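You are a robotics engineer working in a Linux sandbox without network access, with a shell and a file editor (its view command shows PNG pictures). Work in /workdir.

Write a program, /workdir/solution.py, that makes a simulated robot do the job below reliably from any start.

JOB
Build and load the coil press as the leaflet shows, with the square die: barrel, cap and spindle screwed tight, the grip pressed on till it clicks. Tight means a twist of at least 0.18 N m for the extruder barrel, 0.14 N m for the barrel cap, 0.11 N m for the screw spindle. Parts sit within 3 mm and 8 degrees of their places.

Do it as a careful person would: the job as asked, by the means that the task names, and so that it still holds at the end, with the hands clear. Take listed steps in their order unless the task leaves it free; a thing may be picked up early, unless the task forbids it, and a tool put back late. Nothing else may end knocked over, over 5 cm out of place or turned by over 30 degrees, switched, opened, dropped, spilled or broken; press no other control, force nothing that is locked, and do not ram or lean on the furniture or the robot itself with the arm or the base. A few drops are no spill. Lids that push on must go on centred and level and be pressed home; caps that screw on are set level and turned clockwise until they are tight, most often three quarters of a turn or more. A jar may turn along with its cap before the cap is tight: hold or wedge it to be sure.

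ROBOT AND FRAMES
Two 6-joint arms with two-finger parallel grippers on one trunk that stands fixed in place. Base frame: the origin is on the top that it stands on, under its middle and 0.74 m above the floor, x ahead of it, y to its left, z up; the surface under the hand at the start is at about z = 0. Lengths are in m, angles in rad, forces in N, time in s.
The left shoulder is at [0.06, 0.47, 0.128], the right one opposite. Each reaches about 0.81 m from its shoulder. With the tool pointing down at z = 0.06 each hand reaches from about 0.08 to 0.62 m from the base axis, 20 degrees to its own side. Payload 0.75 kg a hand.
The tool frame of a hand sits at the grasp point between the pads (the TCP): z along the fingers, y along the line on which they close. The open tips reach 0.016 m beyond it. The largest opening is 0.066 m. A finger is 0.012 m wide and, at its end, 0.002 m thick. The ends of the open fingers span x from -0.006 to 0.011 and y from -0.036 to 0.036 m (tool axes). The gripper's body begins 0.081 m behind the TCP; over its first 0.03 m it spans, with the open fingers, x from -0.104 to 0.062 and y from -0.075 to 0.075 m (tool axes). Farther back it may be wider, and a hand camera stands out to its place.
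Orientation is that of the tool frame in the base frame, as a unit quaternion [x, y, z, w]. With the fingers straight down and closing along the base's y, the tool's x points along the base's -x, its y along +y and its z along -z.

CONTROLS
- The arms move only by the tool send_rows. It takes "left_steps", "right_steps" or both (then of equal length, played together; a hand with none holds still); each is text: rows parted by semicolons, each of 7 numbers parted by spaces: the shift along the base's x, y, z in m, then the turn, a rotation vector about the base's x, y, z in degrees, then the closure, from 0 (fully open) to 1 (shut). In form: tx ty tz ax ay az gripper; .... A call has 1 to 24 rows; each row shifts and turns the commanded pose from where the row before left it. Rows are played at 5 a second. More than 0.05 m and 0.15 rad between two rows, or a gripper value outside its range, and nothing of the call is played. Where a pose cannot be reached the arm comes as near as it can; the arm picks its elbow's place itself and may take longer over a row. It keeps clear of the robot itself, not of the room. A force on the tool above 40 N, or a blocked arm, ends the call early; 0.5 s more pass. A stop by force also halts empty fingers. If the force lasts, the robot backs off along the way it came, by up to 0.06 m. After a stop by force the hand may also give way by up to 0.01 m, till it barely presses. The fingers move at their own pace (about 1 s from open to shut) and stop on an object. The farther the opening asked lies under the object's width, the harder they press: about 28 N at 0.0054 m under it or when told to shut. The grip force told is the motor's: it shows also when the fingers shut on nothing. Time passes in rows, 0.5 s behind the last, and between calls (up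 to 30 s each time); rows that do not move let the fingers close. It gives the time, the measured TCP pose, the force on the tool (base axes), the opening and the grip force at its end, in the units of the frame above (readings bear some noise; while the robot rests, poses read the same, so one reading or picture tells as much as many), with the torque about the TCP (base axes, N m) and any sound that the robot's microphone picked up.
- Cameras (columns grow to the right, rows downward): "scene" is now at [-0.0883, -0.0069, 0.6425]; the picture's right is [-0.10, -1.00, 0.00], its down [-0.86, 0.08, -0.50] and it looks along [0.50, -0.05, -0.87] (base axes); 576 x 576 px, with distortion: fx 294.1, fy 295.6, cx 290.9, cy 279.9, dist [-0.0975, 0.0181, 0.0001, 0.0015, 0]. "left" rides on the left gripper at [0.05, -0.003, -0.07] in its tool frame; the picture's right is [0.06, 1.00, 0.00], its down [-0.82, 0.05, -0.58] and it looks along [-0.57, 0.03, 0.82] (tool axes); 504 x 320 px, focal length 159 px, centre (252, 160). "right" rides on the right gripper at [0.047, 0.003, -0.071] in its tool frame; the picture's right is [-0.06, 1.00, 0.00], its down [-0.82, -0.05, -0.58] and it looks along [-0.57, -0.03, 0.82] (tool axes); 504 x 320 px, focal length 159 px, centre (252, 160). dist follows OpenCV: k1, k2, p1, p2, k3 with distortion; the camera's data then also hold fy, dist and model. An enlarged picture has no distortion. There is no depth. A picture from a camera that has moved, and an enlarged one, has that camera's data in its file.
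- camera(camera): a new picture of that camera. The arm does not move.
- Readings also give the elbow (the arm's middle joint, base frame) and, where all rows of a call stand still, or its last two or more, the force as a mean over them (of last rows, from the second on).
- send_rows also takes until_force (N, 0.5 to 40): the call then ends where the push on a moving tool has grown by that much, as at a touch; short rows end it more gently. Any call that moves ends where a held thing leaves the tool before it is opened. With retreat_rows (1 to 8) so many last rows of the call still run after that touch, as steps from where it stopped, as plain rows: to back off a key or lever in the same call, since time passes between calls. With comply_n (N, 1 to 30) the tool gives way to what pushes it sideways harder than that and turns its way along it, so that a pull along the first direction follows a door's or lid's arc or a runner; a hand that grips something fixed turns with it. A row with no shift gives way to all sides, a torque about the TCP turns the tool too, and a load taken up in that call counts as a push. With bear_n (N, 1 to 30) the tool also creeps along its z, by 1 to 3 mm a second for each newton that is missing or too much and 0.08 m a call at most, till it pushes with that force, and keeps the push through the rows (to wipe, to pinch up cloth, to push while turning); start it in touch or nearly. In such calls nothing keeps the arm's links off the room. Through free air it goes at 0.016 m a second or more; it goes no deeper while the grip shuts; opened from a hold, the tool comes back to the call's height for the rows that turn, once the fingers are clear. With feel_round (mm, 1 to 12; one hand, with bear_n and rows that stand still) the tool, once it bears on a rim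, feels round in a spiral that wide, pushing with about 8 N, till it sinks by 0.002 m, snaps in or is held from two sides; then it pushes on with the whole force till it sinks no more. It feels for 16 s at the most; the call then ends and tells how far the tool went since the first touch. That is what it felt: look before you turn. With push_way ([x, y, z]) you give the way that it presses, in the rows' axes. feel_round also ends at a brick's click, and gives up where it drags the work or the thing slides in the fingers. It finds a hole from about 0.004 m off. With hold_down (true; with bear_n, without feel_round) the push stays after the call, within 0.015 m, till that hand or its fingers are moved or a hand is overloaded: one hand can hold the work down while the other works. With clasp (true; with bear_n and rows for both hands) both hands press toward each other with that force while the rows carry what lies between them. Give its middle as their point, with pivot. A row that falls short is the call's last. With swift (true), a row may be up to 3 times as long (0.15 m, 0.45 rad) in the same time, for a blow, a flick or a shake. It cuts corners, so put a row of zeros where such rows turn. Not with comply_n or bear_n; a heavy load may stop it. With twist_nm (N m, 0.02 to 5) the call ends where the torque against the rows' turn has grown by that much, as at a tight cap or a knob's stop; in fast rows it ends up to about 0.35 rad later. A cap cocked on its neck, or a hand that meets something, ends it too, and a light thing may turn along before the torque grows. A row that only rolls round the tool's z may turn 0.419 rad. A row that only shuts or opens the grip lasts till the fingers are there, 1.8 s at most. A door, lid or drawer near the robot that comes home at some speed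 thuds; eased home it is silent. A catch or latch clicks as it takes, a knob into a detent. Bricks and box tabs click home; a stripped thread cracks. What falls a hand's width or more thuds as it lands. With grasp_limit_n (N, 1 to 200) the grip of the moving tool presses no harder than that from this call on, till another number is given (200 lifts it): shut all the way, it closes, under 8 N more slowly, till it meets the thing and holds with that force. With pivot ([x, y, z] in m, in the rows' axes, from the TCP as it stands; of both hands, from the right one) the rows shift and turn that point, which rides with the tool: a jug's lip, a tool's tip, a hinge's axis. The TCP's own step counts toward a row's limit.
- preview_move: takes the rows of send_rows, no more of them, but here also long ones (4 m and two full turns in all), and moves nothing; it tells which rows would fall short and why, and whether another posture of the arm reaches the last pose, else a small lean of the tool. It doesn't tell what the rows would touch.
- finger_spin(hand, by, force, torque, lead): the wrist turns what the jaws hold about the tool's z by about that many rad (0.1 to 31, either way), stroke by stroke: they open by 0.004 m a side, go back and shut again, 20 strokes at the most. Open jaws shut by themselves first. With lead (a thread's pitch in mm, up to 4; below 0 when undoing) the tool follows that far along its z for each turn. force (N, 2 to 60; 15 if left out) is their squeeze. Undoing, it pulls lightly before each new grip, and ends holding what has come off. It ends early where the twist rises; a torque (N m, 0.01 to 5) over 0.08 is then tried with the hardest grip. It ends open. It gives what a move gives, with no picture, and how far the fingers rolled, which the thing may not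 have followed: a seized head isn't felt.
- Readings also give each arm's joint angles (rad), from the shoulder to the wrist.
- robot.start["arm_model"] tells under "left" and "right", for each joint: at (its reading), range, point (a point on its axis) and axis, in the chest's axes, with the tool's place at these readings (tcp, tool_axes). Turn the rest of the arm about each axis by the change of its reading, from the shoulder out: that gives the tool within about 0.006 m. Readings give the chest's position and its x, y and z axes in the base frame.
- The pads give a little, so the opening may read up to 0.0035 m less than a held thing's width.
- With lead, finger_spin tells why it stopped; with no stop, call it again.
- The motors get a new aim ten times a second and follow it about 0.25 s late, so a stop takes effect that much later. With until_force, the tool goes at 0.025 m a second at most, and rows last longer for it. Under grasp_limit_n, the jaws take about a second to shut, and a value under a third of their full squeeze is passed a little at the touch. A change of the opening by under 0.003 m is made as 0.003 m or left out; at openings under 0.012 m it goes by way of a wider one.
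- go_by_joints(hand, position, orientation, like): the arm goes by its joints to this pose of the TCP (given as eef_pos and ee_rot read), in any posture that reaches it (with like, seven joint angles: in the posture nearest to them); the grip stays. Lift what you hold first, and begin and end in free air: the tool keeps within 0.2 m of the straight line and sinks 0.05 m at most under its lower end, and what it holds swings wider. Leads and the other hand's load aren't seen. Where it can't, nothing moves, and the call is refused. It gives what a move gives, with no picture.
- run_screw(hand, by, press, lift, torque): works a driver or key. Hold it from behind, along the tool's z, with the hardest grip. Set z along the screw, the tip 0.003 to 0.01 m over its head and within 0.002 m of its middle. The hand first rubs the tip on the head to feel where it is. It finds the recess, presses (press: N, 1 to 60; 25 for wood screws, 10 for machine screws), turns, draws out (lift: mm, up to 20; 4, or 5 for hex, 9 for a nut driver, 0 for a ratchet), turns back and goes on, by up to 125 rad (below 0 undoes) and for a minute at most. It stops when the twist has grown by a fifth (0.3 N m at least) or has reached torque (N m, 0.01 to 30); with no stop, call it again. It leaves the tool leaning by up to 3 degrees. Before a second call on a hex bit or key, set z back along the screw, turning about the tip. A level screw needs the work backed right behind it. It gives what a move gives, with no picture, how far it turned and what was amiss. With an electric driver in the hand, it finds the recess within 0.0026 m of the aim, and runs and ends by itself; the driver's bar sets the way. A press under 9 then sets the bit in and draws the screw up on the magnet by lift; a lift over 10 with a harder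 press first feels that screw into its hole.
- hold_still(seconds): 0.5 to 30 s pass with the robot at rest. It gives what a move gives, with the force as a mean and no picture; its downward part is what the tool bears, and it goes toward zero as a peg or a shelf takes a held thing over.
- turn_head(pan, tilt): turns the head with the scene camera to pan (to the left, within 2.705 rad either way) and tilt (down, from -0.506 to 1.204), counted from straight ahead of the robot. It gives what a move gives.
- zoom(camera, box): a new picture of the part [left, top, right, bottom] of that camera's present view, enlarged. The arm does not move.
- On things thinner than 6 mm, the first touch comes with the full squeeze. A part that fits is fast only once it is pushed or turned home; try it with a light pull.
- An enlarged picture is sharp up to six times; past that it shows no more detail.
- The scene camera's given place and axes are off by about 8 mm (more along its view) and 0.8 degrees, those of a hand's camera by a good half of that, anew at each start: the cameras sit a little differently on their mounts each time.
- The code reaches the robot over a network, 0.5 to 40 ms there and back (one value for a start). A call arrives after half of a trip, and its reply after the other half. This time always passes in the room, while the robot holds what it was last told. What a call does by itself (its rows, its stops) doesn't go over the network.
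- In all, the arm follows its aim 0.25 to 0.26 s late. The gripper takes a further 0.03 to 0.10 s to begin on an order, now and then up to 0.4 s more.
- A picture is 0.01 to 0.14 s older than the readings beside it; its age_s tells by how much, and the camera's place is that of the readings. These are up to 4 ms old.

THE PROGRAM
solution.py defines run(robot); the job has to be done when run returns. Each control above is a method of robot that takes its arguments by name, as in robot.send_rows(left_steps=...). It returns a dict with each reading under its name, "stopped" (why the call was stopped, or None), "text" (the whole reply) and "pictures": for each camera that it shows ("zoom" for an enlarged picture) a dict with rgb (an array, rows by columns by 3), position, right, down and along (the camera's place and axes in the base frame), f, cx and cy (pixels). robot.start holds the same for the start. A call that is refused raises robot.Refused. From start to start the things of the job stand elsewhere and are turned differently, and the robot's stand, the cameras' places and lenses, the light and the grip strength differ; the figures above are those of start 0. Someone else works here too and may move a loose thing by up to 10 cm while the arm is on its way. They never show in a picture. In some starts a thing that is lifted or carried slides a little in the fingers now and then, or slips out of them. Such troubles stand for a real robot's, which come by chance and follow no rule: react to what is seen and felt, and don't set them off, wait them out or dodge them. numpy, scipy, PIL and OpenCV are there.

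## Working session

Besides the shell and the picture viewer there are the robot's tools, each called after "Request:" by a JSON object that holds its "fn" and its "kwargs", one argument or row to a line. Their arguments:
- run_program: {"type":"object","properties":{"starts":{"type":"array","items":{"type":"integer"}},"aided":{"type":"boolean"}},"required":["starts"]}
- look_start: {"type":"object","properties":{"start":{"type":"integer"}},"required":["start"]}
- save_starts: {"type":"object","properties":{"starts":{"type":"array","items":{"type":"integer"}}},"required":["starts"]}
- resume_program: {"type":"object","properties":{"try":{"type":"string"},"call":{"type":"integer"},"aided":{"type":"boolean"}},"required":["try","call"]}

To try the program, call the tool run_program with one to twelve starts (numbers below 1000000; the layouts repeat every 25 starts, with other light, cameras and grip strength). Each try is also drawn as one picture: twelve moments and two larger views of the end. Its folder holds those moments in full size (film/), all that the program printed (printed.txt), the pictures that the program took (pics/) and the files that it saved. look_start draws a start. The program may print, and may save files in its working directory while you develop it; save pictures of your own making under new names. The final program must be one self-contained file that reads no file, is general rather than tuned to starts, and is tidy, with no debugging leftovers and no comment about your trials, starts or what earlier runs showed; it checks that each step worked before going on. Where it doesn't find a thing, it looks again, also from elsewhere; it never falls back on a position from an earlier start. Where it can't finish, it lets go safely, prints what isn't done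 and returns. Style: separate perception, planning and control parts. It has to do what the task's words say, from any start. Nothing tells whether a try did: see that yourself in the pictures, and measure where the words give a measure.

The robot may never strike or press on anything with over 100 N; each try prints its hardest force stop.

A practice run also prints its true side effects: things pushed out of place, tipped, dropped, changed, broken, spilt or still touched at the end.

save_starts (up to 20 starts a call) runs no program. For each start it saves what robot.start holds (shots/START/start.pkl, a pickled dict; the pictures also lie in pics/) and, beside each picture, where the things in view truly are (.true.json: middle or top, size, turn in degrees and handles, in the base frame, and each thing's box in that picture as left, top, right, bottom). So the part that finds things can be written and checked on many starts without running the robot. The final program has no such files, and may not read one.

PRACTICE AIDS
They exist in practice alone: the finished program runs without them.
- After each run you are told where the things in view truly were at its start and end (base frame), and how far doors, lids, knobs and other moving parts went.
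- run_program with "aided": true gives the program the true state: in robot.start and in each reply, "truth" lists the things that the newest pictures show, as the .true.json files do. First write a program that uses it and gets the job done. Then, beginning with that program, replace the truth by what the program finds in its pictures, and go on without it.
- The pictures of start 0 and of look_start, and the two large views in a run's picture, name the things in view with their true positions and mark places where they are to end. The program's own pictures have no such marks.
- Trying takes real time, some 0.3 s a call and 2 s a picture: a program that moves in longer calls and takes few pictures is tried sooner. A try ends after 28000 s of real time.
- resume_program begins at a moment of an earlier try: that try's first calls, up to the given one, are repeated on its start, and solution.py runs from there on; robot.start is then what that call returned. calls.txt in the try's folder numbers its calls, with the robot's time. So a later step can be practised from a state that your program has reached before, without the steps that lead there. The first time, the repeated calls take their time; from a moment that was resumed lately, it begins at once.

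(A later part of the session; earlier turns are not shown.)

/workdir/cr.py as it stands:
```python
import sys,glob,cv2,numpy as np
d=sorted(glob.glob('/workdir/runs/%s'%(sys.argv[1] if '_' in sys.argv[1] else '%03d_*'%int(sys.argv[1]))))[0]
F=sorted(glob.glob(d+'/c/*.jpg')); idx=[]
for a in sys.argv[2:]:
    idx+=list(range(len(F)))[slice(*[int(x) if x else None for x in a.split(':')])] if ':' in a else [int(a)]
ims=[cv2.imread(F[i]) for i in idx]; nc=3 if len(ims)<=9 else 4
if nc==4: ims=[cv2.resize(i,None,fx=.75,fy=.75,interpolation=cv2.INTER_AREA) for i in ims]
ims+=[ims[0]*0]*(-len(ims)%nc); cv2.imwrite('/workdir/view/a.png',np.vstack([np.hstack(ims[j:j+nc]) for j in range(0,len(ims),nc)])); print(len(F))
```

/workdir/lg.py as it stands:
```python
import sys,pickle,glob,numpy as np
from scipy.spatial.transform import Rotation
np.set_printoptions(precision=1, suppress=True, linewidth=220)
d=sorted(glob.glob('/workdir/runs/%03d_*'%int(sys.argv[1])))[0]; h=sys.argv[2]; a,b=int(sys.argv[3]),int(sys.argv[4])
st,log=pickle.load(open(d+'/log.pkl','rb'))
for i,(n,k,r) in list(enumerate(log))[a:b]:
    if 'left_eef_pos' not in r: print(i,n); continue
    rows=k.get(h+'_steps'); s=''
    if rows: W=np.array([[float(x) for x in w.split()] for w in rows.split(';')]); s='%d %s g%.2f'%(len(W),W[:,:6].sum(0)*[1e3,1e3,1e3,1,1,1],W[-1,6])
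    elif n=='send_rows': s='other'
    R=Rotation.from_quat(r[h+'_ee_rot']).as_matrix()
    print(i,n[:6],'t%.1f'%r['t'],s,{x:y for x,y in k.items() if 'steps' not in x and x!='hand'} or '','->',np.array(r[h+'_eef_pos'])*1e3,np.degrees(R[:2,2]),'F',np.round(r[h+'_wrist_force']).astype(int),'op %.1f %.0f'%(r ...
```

Request:
{"fn": "run_program", "kwargs": {
  "starts": [8],
  "aided": true
}}

```text
start 8: the program ran to its end; ended at 91 s after 63 calls; force stops 0; side effects: none; picture: runs/014_start8/film.png
truly, at the start (base frame, m): extruder stand middle [0.17, -0.025, 0.046], turned -90.0 degrees; sealing ring middle [0.21, 0.245, 0.023], turned -90.0 degrees; square die middle [0.12, 0.195, 0.023], turned -90.0 degrees; terracotta clay plug middle [0.236, -0.213, 0.024], turned 29.0 degrees; white clay plug middle [0.13, -0.137, 0.024], turned 170.0 degrees; extruder piston middle [0.034, -0.185, 0.01], turned 180.0 degrees; extruder barrel middle [0.022, 0.281, 0.029], turned 123.0 degrees; barrel cap middle [0.33, -0.169, 0.02], turned 162.0 degrees; screw spindle middle [0.297, -0.283, 0.024], turned -8.0 degrees; black hand grip middle [0.194, -0.317, 0.022], turned -40.0 degrees; coil press leaflet middle [0.493, 0.004, 0.133], turned -88.0 degrees; coil press ware board middle [0.19, -0.025, 0.02], turned -90.0 degrees; strap die middle [0.12, 0.125, 0.023], turned -90.0 degrees; round die middle [0.12, 0.265, 0.023], turned -90.0 degrees; blue towel middle [0.377, 0.441, 0.019], its own corners [[0.434, 0.523, 0.001], [0.484, 0.376, 0.002], [0.388, 0.366, 0.029], [0.263, 0.481, 0.001]], 25% lying open; teal t-shirt middle [0.318, -0.515, 0.035], its own corners (two of the hem, then the upper outer ends) [[0.238, -0.509, 0.002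], [0.317, -0.489, 0.001], [0.336, -0.613, 0.001], [0.258, -0.441, 0.003]], the middle of its top edge [0.411, -0.567, 0.002], 18% lying open
truly, at the end (base frame, m): extruder stand middle [0.17, -0.025, 0.046], turned -90.0 degrees; sealing ring middle [0.211, 0.247, 0.023], turned -97.0 degrees; square die middle [0.169, -0.027, 0.084], turned -100.0 degrees; terracotta clay plug middle [0.236, -0.213, 0.024], turned 29.0 degrees; white clay plug middle [0.13, -0.137, 0.024], turned 170.0 degrees; extruder piston middle [0.034, -0.185, 0.01], turned 180.0 degrees; extruder barrel middle [0.022, 0.281, 0.029], turned 123.0 degrees; barrel cap middle [0.33, -0.169, 0.02], turned 162.0 degrees; screw spindle middle [0.297, -0.283, 0.024], turned -8.0 degrees; black hand grip middle [0.194, -0.317, 0.022], turned -40.0 degrees; coil press ware board middle [0.19, -0.025, 0.02], turned -90.0 degrees; strap die middle [0.12, 0.125, 0.023], turned -90.0 degrees; teal t-shirt middle [0.318, -0.515, 0.035], its own corners (two of the hem, then the upper outer ends) [[0.238, -0.509, 0.002], [0.317, -0.489, 0.001], [0.336, -0.613, 0.001], [0.258, -0.441, 0.003]], the middle of its top edge [0.411, -0.567, 0.002], 18% lying open; round die middle [0.12, 0.265, 0.023], turned -90.0 degrees; coil press leaflet middle [0.493, 0.004, 0.133], turned -88.0 degrees; folded teal t-shirt middle [0.155, -0.768, 0.031], turned -89.0 degrees
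sealing ring off [-0.34 -0.32 -0.44] [209.03 253.33  18.19]
shut l t 23.3 [213.15 252.54  34.97] [-0.11  0.24] F [1.7, 2.0, 8.3] M [0.05, -0.58, -0.17] op 0.0483 2.3 
held [ 2.83 -3.04 16.79] [ 0.  0. -1.] [ 5.3  -1.03 26.6 ] [ 0.18 -0.1  -0.98] 0.0218 0.28
peek [5.14 1.45 1.07] [ 0. -0.  1.] 0.74
off [-1.98 -0.35  6.55]
down l t 47.6 [180.5  -32.58  92.75] [-7.49  8.67] F [5.8, -21.4, 14.9] M [0.51, -0.02, -0.05] op 0.0 0.1 
off [-0.23 -0.04  4.65]
held [ 5.3  -1.03 26.6 ] [ 0.18 -0.1  -0.98] [ 4.73 -5.57 42.56] [ 0.19 -0.01 -0.98] 0.0 0.38
rel [-4.71 -6.09 51.88] [-0.15  0.37  0.92] -18.5 0.3
square die off [ 1.47 -0.52  1.68] [120.08 203.03  16.54]
shut l t 68.8 [120.01 200.92  34.13] [-0.45  0.38] F [-2.2, 0.3, 7.4] M [-0.01, -0.19, -0.07] op 0.0355 32.6 
held [ 1.9   0.63 17.6 ] [ 0.01 -0.01 -1.  ] [ 1.67  0.11 17.95] [ 0.01  0.01 -1.  ] 0.0355 0.68
peek [-2.88  5.94 -2.11] [0. 0. 1.] 0.75
off [ 0.38 -1.64  6.48]
down l t 87.9 [171.27 -21.16  96.52] [0.38 0.02] F [4.5, -15.5, 14.1] M [0.45, 0.06, -0.05] op 0.0356 33.0 
off [-1.08 -1.8   2.62]
held [ 1.67  0.11 17.95] [ 0.01  0.01 -1.  ] [ 1.68 -0.01 17.82] [ 0.03  0.02 -1.  ] 0.0356 0.73
rel [ 1.63 -1.6  67.05] [-0.1   0.06  0.99] -4.2 0.73
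```

```bash
cd /workdir; python cr.py 14 2:14; python lg.py 14 left 0 100
```

```text
14
0 send_r t5.7 other  -> [315.  161.8 236.2] [-0.3  0.5] F [ 2 -2  2] op 66.0 0 
1 send_r t9.4 other  -> [315. 162. 236.] [-0.3  0.5] F [ 0 -1  1] op 66.0 0 
2 send_r t13.6 18 [-105.2   58.2 -123.7   -6.5    1.   -51.1] g0.00  -> [209.9 222.  113.4] [-4.4 -4.2] F [  6 -10   1] op 66.0 0 
3 send_r t14.3 1 [0. 0. 0. 0. 0. 0.] g0.00  -> [209.8 222.1 113.3] [-4.4 -4.2] F [  6 -10   2] op 66.0 0 
4 zoom
5 send_r t16.4 6 [ -4.4  19.3 -67.8   2.1   0.8   1.5] g0.00  -> [205.4 240.4  53.3] [-4.3 -3.7] F [ 1 -3  8] op 66.0 0 
6 zoom
7 send_r t17.8 3 [  0.3   0.5 -15.3   0.   -0.1   1.1] g0.00  -> [205.  241.5  38.3] [-4.2 -3.6] F [ 4 -2 15] op 66.0 0 
8 send_r t18.7 2 [ 4.1 -5.4  3.3 -0.8 -0.6 -0.8] g0.00  -> [206.  240.1  38.4] [-4.1 -3.7] F [-5  7  6] op 66.0 0 
9 send_r t19.6 2 [-2.4  3.4  4.7 -0.8 -0.5  0.6] g0.00  -> [206.2 240.   38.5] [-4.  -4.1] F [  8 -11  -2] op 66.0 0 
10 send_r t20.5 2 [-3.1  3.9 -8.9  2.1  1.2 -0.6] g0.00  -> [205.9 240.1  38.3] [-3.7 -3.7] F [ 4 -2 14] op 65.7 0 
11 send_r t21.4 2 [ 0.1  0.9 -0.2 -0.1  0.6 -0.2] g0.00  -> [205.5 240.4  38.5] [-4.2 -3.9] F [ 0 -5  9] op 65.8 0 
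12 send_r t23.3 1 [0. 0. 0. 0. 0. 0.] g1.00 {'grasp_limit_n': 4} -> [207.6 243.   38.2] [-4.  -3.4] F [2 2 8] op 48.3 2 
13 send_r t25.3 5 [ 1.9 -6.2 53.2 -2.6 -1.2 -0.9] g1.00  -> [203.5 242.2  74.3] [-4.8 -3.9] F [0 1 1] op 21.8 0 stopped in row 4 (left hand): the held thing left the tool; the commanded pose is now the 
14 zoom
15 send_r t31.0 24 [  24.7 -222.3   99.8    1.     5.8  -15.2] g1.00  -> [229.5  20.7 168.9] [-11.5  -0.6] F [-9 19 -8] op 0.0 1 
16 send_r t36.1 23 [-53.3 -81.4 -50.4   4.2   2.7 -12.7] g1.00  -> [175.9 -61.  118.3] [-13.8   6.4] F [-4 14 -1] op 0.0 0 
17 zoom
18 send_r t37.7 4 [ 1.2 27.6 24.5 -0.5 -0.2  1.1] g1.00  -> [176.  -37.3 128.7] [-14.    6.8] F [  9 -32   5] op 0.0 0 
19 send_r t38.6 2 [-2.2  0.8  1.9 -0.2  0.4  0.6] g1.00  -> [175.  -36.3 127.6] [-14.5   7.1] F [ 10 -32   5] op 0.0 0 
20 send_r t39.5 2 [-1.   0.   2.6 -0.5 -0.6 -0.4] g1.00  -> [174.2 -35.5 130.4] [-14.4   6.4] F [ 10 -32   6] op 0.0 0 
21 send_r t40.6 3 [  0.3  -1.6 -30.5   1.9   0.4   0.2] g1.00  -> [175.  -35.1 112.3] [-14.2   6.9] F [  6 -19   6] op 0.0 1 
22 send_r t41.5 2 [-1.  -3.4  8.9 -1.   0.1  0.3] g1.00  -> [174.6 -37.6 118.7] [-14.3   6. ] F [-6 23 -8] op 0.0 0 
23 send_r t42.4 2 [-0.1  3.7 -6.5  1.4 -0.1 -0.1] g1.00  -> [174.4 -35.1 114.6] [-14.3   7. ] F [  7 -18   5] op 0.0 0 
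24 send_r t43.3 2 [ 0.3 -5.5  5.6 -1.7 -0.1  0.1] g1.00  -> [173.9 -38.1 118.4] [-13.9   6.1] F [-5 16 -4] op 0.0 0 
25 send_r t44.2 2 [ 0.3  4.9 -5.2  1.2  0.7 -0.4] g1.00  -> [172.6 -37.  119.1] [-14.5   6.5] F [  3 -13   6] op 0.0 0 
26 send_r t47.6 14 [  2.6  -1.3 -24.7  -0.2  -0.6   0.7] g1.00  -> [173.9 -37.1  99.2] [-14.2   6. ] F [  6 -21  15] op 0.0 0 
27 zoom
28 send_r t48.7 1 [0. 0. 0. 0. 0. 0.] g0.79  -> [169.8 -38.5 100.4] [-14.3   5.7] F [  3 -21  14] op 13.1 0 
29 send_r t50.0 4 [ 0.3 -0.8 33.8 -0.6 -0.1 -0.6] g0.79  -> [175.3 -36.5 127.9] [-13.8   5.8] F [-9 28 -8] op 14.0 0 
30 send_r t51.3 1 [0. 0. 0. 0. 0. 0.] g0.00  -> [175.4 -36.8 128.4] [-13.9   5.9] F [-10  28  -7] op 66.0 0 
31 zoom
32 send_r t56.9 24 [-58.5 193.5  -4.1  -7.9  -8.    4.7] g0.00  -> [118.7 154.2 125. ] [-6.4 -2.4] F [  4 -14   2] op 66.0 0 
33 send_r t58.7 6 [-4.3 18.9 -7.9 -0.5 -0.6  0.1] g0.00  -> [113.8 173.8 118. ] [-5.4 -3. ] F [  3 -12   1] op 66.0 0 
34 send_r t59.4 1 [0. 0. 0. 0. 0. 0.] g0.00  -> [113.5 173.8 118. ] [-5.5 -3.1] F [  2 -10   1] op 66.0 0 
35 zoom
36 send_r t61.3 6 [ -1.7  18.8 -71.2   2.9   0.5   1. ] g0.00  -> [111.8 192.3  53.7] [-5.4 -1.9] F [ 0 -4  7] op 66.0 0 
37 send_r t62.2 2 [ 0.5 -6.  15.5 -2.3 -0.9  0. ] g0.00  -> [111.3 193.1  57.2] [-5.4 -1.9] F [  1   2 -12] op 66.0 0 
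38 zoom
39 send_r t63.5 3 [ -0.5   5.7 -30.4   2.2   0.3   0.5] g0.00  -> [113.4 191.4  39.4] [-4.9 -1.7] F [ 0 -3  7] op 66.0 0 
40 send_r t64.4 2 [-0.1 -1.1  9.1 -2.1 -0.1 -0.1] g0.00  -> [112.8 193.2  40.3] [-5.  -2.3] F [  2 -12  -2] op 66.0 0 
41 send_r t65.3 2 [ 0.1 -2.2 -6.5  1.7  0.2  0.1] g0.00  -> [112.6 194.1  36.9] [-5.2 -1.8] F [-2 12  0] op 66.0 0 
42 send_r t66.2 2 [ 0.4 -3.6 11.7 -1.9 -0.6  0. ] g0.00  -> [112.5 191.7  41.1] [-4.9 -2.2] F [  0   2 -10] op 66.0 0 
43 send_r t67.2 2 [ -1.3   8.3 -14.6   2.4   0.9   0.1] g0.00  -> [111.6 194.   37.7] [-5.5 -1.6] F [ 0 -3  7] op 66.0 0 
44 send_r t68.8 1 [0. 0. 0. 0. 0. 0.] g1.00 {'grasp_limit_n': 200} -> [111.5 194.1  37.5] [-5.5 -1.6] F [-2  0  7] op 35.5 33 
45 send_r t70.3 5 [-0.2 -5.1 53.4 -2.4 -0.2 -0.7] g1.00  -> [109.8 193.1  80.2] [-5.8 -2. ] F [  0   2 -10] op 35.5 33 
46 zoom
47 send_r t76.0 24 [  59.3 -226.6   89.7    0.1    0.4   -3.7] g1.00  -> [169.2 -37.1 172.3] [-6.  -2.6] F [ -7  26 -10] op 35.5 33 
48 send_r t78.7 11 [  8.8 -31.3 -54.2   1.6   0.4   0.1] g1.00  -> [178.7 -66.8 117.8] [-6.6 -0.7] F [-8 29 -6] op 35.5 33 
49 zoom
50 send_r t80.5 5 [-17.   45.3  12.9  -2.5  -0.8  -6.9] g1.00  -> [164.7 -24.2 115.8] [-6.4 -1. ] F [  6 -25   2] op 35.5 33 
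51 send_r t81.4 2 [ 1.6  0.9  3.5 -0.6  0.1  0.9] g1.00  -> [163.8 -23.9 119.5] [-6.6 -1.7] F [  6 -25   2] op 35.5 33 
52 send_r t82.5 3 [  2.2   0.2 -30.5   2.1  -0.1   0.4] g1.00  -> [166.5 -22.8 108.9] [-6.  -1.8] F [0 1 4] op 35.6 33 
53 send_r t83.5 2 [-2.7 -5.2  1.  -0.7  0.3 -0.7] g1.00  -> [164.3 -25.2 106.2] [-6.3 -1.7] F [-2  9  0] op 35.6 32 
54 send_r t84.4 2 [ 1.1  4.7 10.7 -0.8 -0.2  0.1] g1.00  -> [165.2 -24.1 104.8] [-6.4 -1.6] F [  5 -21   1] op 35.6 33 
55 send_r t85.3 2 [-0.6 -2.8  4.8 -0.5 -0.4 -0.3] g1.00  -> [165.  -23.3 105.2] [-6.5 -1.4] F [-1  4 -7] op 35.6 33 
56 send_r t86.2 2 [ 0.3 -1.8  0.  -0.4 -0.2  0.7] g1.00  -> [165.2 -25.3 107.6] [-5.9 -1.8] F [-1  8 -8] op 35.6 33 
57 send_r t87.9 6 [ -0.7   3.2 -26.7   2.2   1.2  -0.4] g1.00  -> [164.  -25.5 100.9] [-6.2 -2.1] F [  4 -16  14] op 35.6 33 
58 zoom
59 send_r t89.0 1 [0. 0. 0. 0. 0. 0.] g0.25  -> [165.5 -24.7  99.3] [-6.2 -2. ] F [ 1 -5  6] op 49.6 0 
60 send_r t90.3 4 [ 0.1 -1.5 50.4 -2.4 -0.6 -0.6] g0.25  -> [164.1 -24.8 126.5] [-6.6 -1.9] F [-2  4 -9] op 49.6 0 
61 send_r t91.4 1 [0. 0. 0. 0. 0. 0.] g0.00  -> [164.2 -24.7 128.5] [-6.6 -1.9] F [-1  5 -8] op 65.6 0 
62 zoom
```

View /workdir/view/a.png

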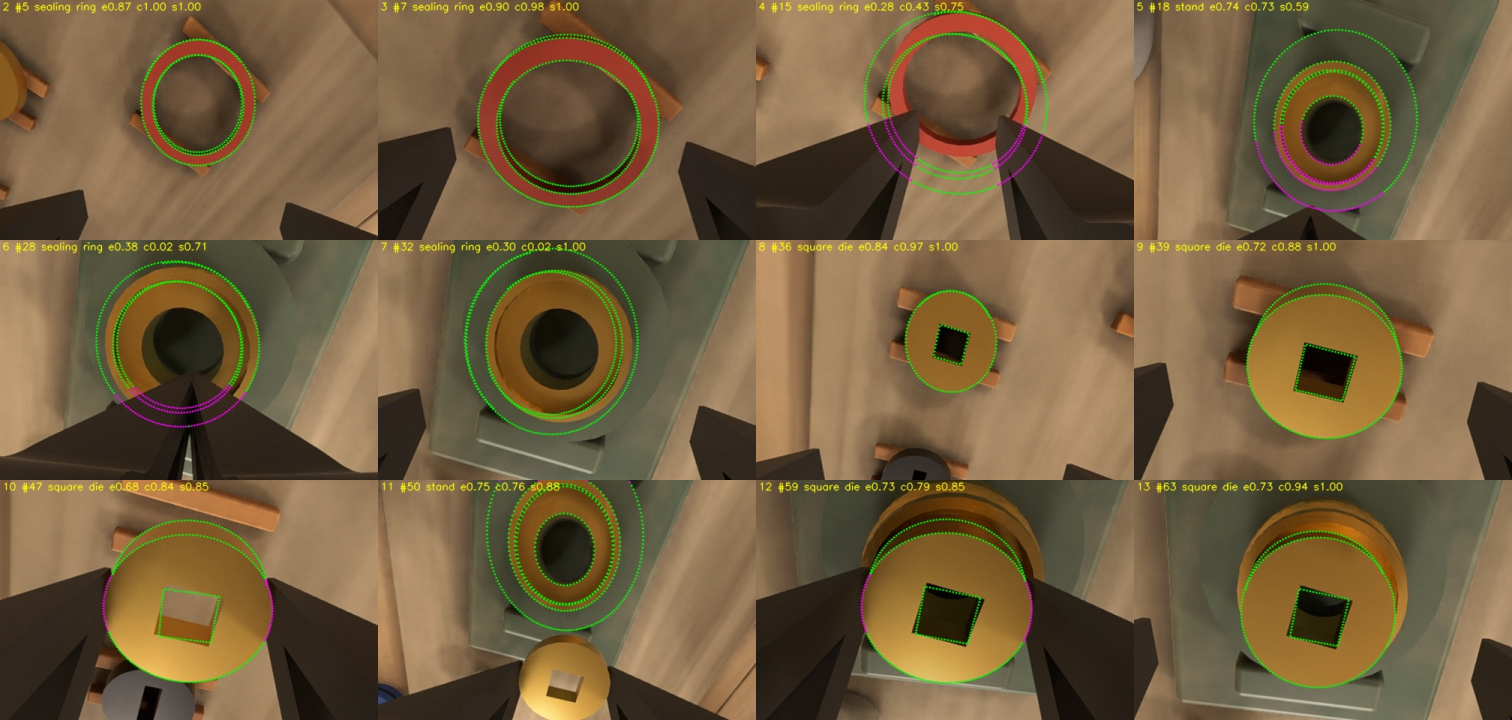

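```bash
cd /workdir && wc -l src/*.py && cat src/p0_head.py src/p1_models.py
```

```text
    52 src/dev.py
    39 src/dv.py
   123 src/dv2.py
    66 src/dv3.py
    30 src/kin.py
   115 src/p0_head.py
   167 src/p1_models.py
   263 src/p2_vision.py
   163 src/p3_planning.py
   155 src/p4_control.py
    63 src/p5_job.py
   926 src/prog.py
   103 src/vis0.py
  2265 total
"""Builds and loads the coil press as its leaflet shows.

Parts of this file: geometry, part models, perception, planning, control, the job.
Lengths are in m and angles in rad, except in the part models, which are in mm.
"""
from dataclasses import dataclass, field
from functools import cached_property
from itertools import product

import cv2
import numpy as np
from scipy.optimize import least_squares
from scipy.spatial.distance import cdist
from scipy.spatial.transform import Rotation


class Trouble(Exception):
    """A step did not work out; the message says what was seen or felt."""


# ======================================================================================
# Geometry
# ======================================================================================

X, Y, Z = np.eye(3)


def rot(vector):
    return Rotation.from_rotvec(vector).as_matrix()


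def rotvec(matrix):
    return Rotation.from_matrix(matrix).as_rotvec()


def rot_y(angle):
    c, s = np.cos(angle), np.sin(angle)
    return np.array([[c, 0, s], [0, 1, 0], [-s, 0, c]])


def rot_z(angle):
    c, s = np.cos(angle), np.sin(angle)
    return np.array([[c, -s, 0], [s, c, 0], [0, 0, 1]])


def norm(vector):
    return float(np.linalg.norm(vector))


def unit(vector):
    return np.asarray(vector, float) / (norm(vector) + 1e-12)


def wrap(angle, period=2 * np.pi):
    return (angle + period / 2) % period - period / 2


def angle_between(a, b):
    return float(np.arccos(np.clip(unit(a) @ unit(b), -1, 1)))


def turn_onto(a, b):
    """The least rotation that takes direction a to direction b."""
    axis = np.cross(a, b)
    if norm(axis) < 1e-9:
        axis = np.cross(a, X if abs(unit(a)[0]) < 0.9 else Y)
    return rot(unit(axis) * angle_between(a, b))


def around(count, start=0.0):
    return start + np.arange(count) * 2 * np.pi / count


def heading(azimuth):
    return np.array([np.cos(azimuth), np.sin(azimuth), 0.0])


class Pose:
    """A rigid transform: rotation R, then shift p."""

    def __init__(self, R=None, p=(0, 0, 0)):
        self.R = np.eye(3) if R is None else R
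        self.p = np.array(p, float)

    def __matmul__(self, other):
        return Pose(self.R @ other.R, self.p + self.R @ other.p)

    def __call__(self, points):
        return np.asarray(points) @ self.R.T + self.p

    @property
    def inv(self):
        return Pose(self.R.T, -self.R.T @ self.p)

    @property
    def axis(self):
        return self.R[:, 2]

    @property
    def yaw(self):
        return float(np.arctan2(self.R[1, 0], self.R[0, 0]))

    def at(self, height):
        """The point that far along the pose's own z."""
        return self.p + height * self.axis

    def shifted(self, shift):
        return Pose(self.R, self.p + shift)

    def turned(self, R, about):
        return Pose(R @ self.R, about + R @ (self.p - about))

    def toward(self, other, share):
        return Pose(rot(share * rotvec(other.R @ self.R.T)) @ self.R,
                    self.p + share * (other.p - self.p))


# ======================================================================================
# Part models (mm; origin on the axis at the lower end, z up as built in)
# ======================================================================================

class Shape:
    """A body of tubes and boxes, with the edges that a picture of it shows.

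    tubes: (z0, z1, inner radius, outer radius); boxes: (low corner, high corner);
    circles: (z, radius); flanks: (z0, z1, radius) of outlines; lines: (end, end).
    """

    def __init__(self, tubes=(), boxes=(), circles=(), flanks=(), lines=()):
        self.tubes = np.reshape(tubes, (-1, 4)) / 1000
        self.boxes = np.reshape(boxes, (-1, 2, 3)) / 1000
        self.circles = np.reshape(circles, (-1, 2)) / 1000
        self.flanks = np.reshape(flanks, (-1, 3)) / 1000
        self.lines = np.reshape(lines, (-1, 2, 3)) / 1000

    def contains(self, points, skin=0.0003):
        radius, z = np.hypot(points[..., 0], points[..., 1]), points[..., 2]
        inside = np.zeros(z.shape, bool)
        for z0, z1, inner, outer in self.tubes:
            inside |= ((z > z0 + skin) & (z < z1 - skin) & (radius < outer - skin)
                       & (radius >= (inner + skin if inner else 0)))
        for low, high in self.boxes:
            inside |= ((points > low + skin) & (points < high - skin)).all(-1)
        return inside

    def distance(self, points):
        """Signed distance of points from the body, its bores counted as filled."""
        radius, z = np.hypot(points[:, 0], points[:, 1]), points[:, 2]
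        excess = [np.column_stack([radius - outer, np.maximum(z0 - z, z - z1)])
                  for z0, z1, _, outer in self.tubes]
        excess += [np.maximum(low - points, points - high) for low, high in self.boxes]
        return np.min([np.linalg.norm(np.maximum(e, 0), axis=1) + np.minimum(e.max(1), 0)
                       for e in excess], axis=0)

    def edges(self, eye, step):
        """Points and tangents of the edges that can be seen from the point eye."""
        points, tangents, lines = [], [], list(self.lines)
        for z, radius in self.circles:
            a = around(max(8, int(2 * np.pi * radius / step)))
            points.append(np.column_stack([radius * np.cos(a), radius * np.sin(a), z + 0 * a]))
            tangents.append(np.column_stack([-np.sin(a), np.cos(a), 0 * a]))
        for z0, z1, radius in self.flanks:
            spread = np.arccos(radius / max(np.hypot(eye[0], eye[1]), radius))
            for side in (-spread, spread) if spread > 0.2 else ():
                foot = radius * heading(np.arctan2(eye[1], eye[0]) + side)
                lines.append((foot + z0 * Z, foot + z1 * Z))
        for a, b in lines:
            count = max(2, int(norm(b - a) / step))
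            points.append(a + np.outer((np.arange(count) + 0.5) / count, b - a))
            tangents.append(np.tile(unit(b - a), (count, 1)))
        points, tangents = np.vstack(points), np.vstack(tangents)
        rays = eye - points
        rays /= np.linalg.norm(rays, axis=1, keepdims=True)
        reach = 0.0008 * 1.16 ** np.arange(34)
        seen = ~self.contains(points[:, None] + rays[:, None] * reach[:, None]).any(1)
        return points[seen], tangents[seen]

    @cached_property
    def hull(self):
        """Points that span the body."""
        points = [outer * heading(a) + z * Z for z0, z1, _, outer in self.tubes
                  for z in (z0, z1) for a in around(16)]
        points += [(x, y, z) for box in self.boxes
                   for x in box[:, 0] for y in box[:, 1] for z in box[:, 2]]
        return np.array(points)

    @cached_property
    def bounds(self):
        return self.hull.min(0), self.hull.max(0)

    @cached_property
    def core(self):
        """Points well inside the tubes: from any side they show the body's colour."""
        return np.array([(0.65 * outer + 0.35 * inner) * heading(a) + (z0 + k * (z1 - z0)) * Z
                         for z0, z1, inner, outer in self.tubes
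                         for k in (0.25, 0.75) for a in around(8, k)])


def rectangle(x, y, z):
    corners = [(-x, -y, z), (x, -y, z), (x, y, z), (-x, y, z)]
    return list(zip(corners, corners[1:] + corners[:1]))


def block(x, y, z):
    """An upright box with its origin in the middle of its foot."""
    posts = [((a, b, 0), (a, b, z)) for a in (-x, x) for b in (-y, y)]
    return Shape(boxes=[((-x, -y, 0), (x, y, z))],
                 lines=rectangle(x, y, 0) + rectangle(x, y, z) + posts)


def slug(height, chamfer, bands=()):
    low, high, face = chamfer, height - chamfer, 16 - chamfer
    return Shape(tubes=[(0, height, 0, face), (low, high, 0, 16)], flanks=[(low, high, 16)],
                 circles=[(0, face), (height, face)] + [(z, 16) for z in (low, high, *bands)])


@dataclass(frozen=True, eq=False)
class Part:
    name: str
    colour: str
    shape: Shape
    radius: float = 0       # where it is held for building in (m, like the next two)
    hold: float = 0         # height of the finger tips on it then
    seat: float = 0         # height of its lower end over the stand's foot once built in
    squeeze: float = 200    # most that the grip may press, N
    two_way: bool = False   # either end may be the top

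    @property
    def height(self):
        return float(self.shape.hull[:, 2].max())


STAND = Part("stand", "brass", Shape(
    tubes=[(41, 50, 11.8, 35), (50, 64.9, 11.8, 21.5), (64.9, 68, 19.1, 21.6)],
    boxes=[((-75, -55, 0), (75, 55, 13.5)), ((32, -24.5, 0), (46, 24.5, 49)),
           ((-46, -24.5, 0), (-32, 24.5, 49))],
    circles=[(68, 21.57), (68, 19.13), (64.9, 11.84), (64.9, 19.13), (50, 35), (41, 35),
             (50, 21.4)]), 0.0215, 0.055)
RING = Part("sealing ring", "red", Shape(
    tubes=[(0, 4.9, 22.3, 28)], circles=[(4.9, 28), (4.9, 22.3), (0, 28), (0, 22.3)]),
    0.028, 0.0005, 0.050, 4, True)
DIE = Part("square die", "brass", Shape(
    tubes=[(0, 9, 0, 18.5)], circles=[(9, 18.5), (0, 18.5)], lines=rectangle(6, 6, 9)),
    0.0185, 0.0035, 0.065, 200, True)
BARREL = Part("extruder barrel", "steel", Shape(
    tubes=[(0, 21, 22.1, 26.6), (18, 95, 17.3, 21)], flanks=[(0, 21, 26.7), (21, 95, 21)],
    circles=[(0, 26.7), (0, 22.1), (21, 26.7), (21, 21), (95, 21), (95, 17.3)]),
    0.021, 0.075, 0.055)
RED_PLUG = Part("terracotta clay plug", "clay", slug(24, 2), 0.016, 0.014, 0.074, 5, True)
WHITE_PLUG = Part("white clay plug", "white", slug(24, 2), 0.016, 0.014, 0.098, 5, True)
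PISTON = Part("extruder piston", "blue", slug(20, 1.5, (8.3, 11.7)), 0.016, 0.012, 0.122, 200, True)
CAP = Part("barrel cap", "brass", Shape(
    tubes=[(0, 21.8, 6.4, 26.2)], flanks=[(0, 21.8, 26.3)],
    circles=[(21.8, 26.1), (21.8, 6.4), (0, 26.3)]), 0.0263, 0.007, 0.138)
SPINDLE = Part("screw spindle", "steel", Shape(
    tubes=[(0, 46, 0, 4.9), (46, 60.3, 0, 14), (46, 78, 0, 4)],
    circles=[(46, 14), (60.3, 14), (77, 4), (0.5, 3.9)],
    flanks=[(2, 46, 4.9), (46, 60.3, 14), (60.3, 76, 4)]), 0.014, 0.050, 0.142)
GRIP = Part("black hand grip", "black", Shape(
    tubes=[(0, 17, 0, 27.5), (0, 20, 0, 25)], circles=[(20, 24.95), (3, 27.5)],
    flanks=[(3, 17, 27.5)]), 0.0275, 0.007, 0.202)
ORDER = [RING, DIE, BARREL, RED_PLUG, WHITE_PLUG, PISTON, CAP, SPINDLE, GRIP]

# A finger's cross sections in the tool frame: z, lowest and highest x, and the inner and
# outer y beyond half of the opening.
FINGER = np.array([(16, -1.3, 8.6, 0, 1.8), (8, -4, 10.2, 0.7, 5.3), (-2, -7.5, 12.2, 1.7, 9.7),
                   (-15, -12, 14.9, 3, 15.3), (-30, -17, 17, 4.4, 28),
                   (-45, -22.5, 19, 5.8, 42), (-60, -28, 21, 7, 42)]) / 1000
TIP = np.array([0.0035, 0, 0.016])      # midway between the finger tips


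def finger_points(opening, side):
    return np.array([(x, side * (opening / 2 + y), z) for z, *across in FINGER
                     for x in across[:2] for y in across[2:]])


def finger_outline(opening):
    """The edges of both fingers as the hand's camera sees them."""
    corners = np.array([(8.6, 0.03, 15.97), (-1.26, -0.1, 15.58), (-20.65, 5.38, -40),
                        (8.64, 1.6, 15.97), (14.89, 15.31, -15)]) + 500 * opening * Y
    lines = corners[[(0, 1), (1, 2), (3, 4), (0, 3)],]
    return Shape(boxes=[((0, 0, 0), (0.1, 0.1, 0.1))], lines=[*lines, *lines * [1, -1, 1]])
```

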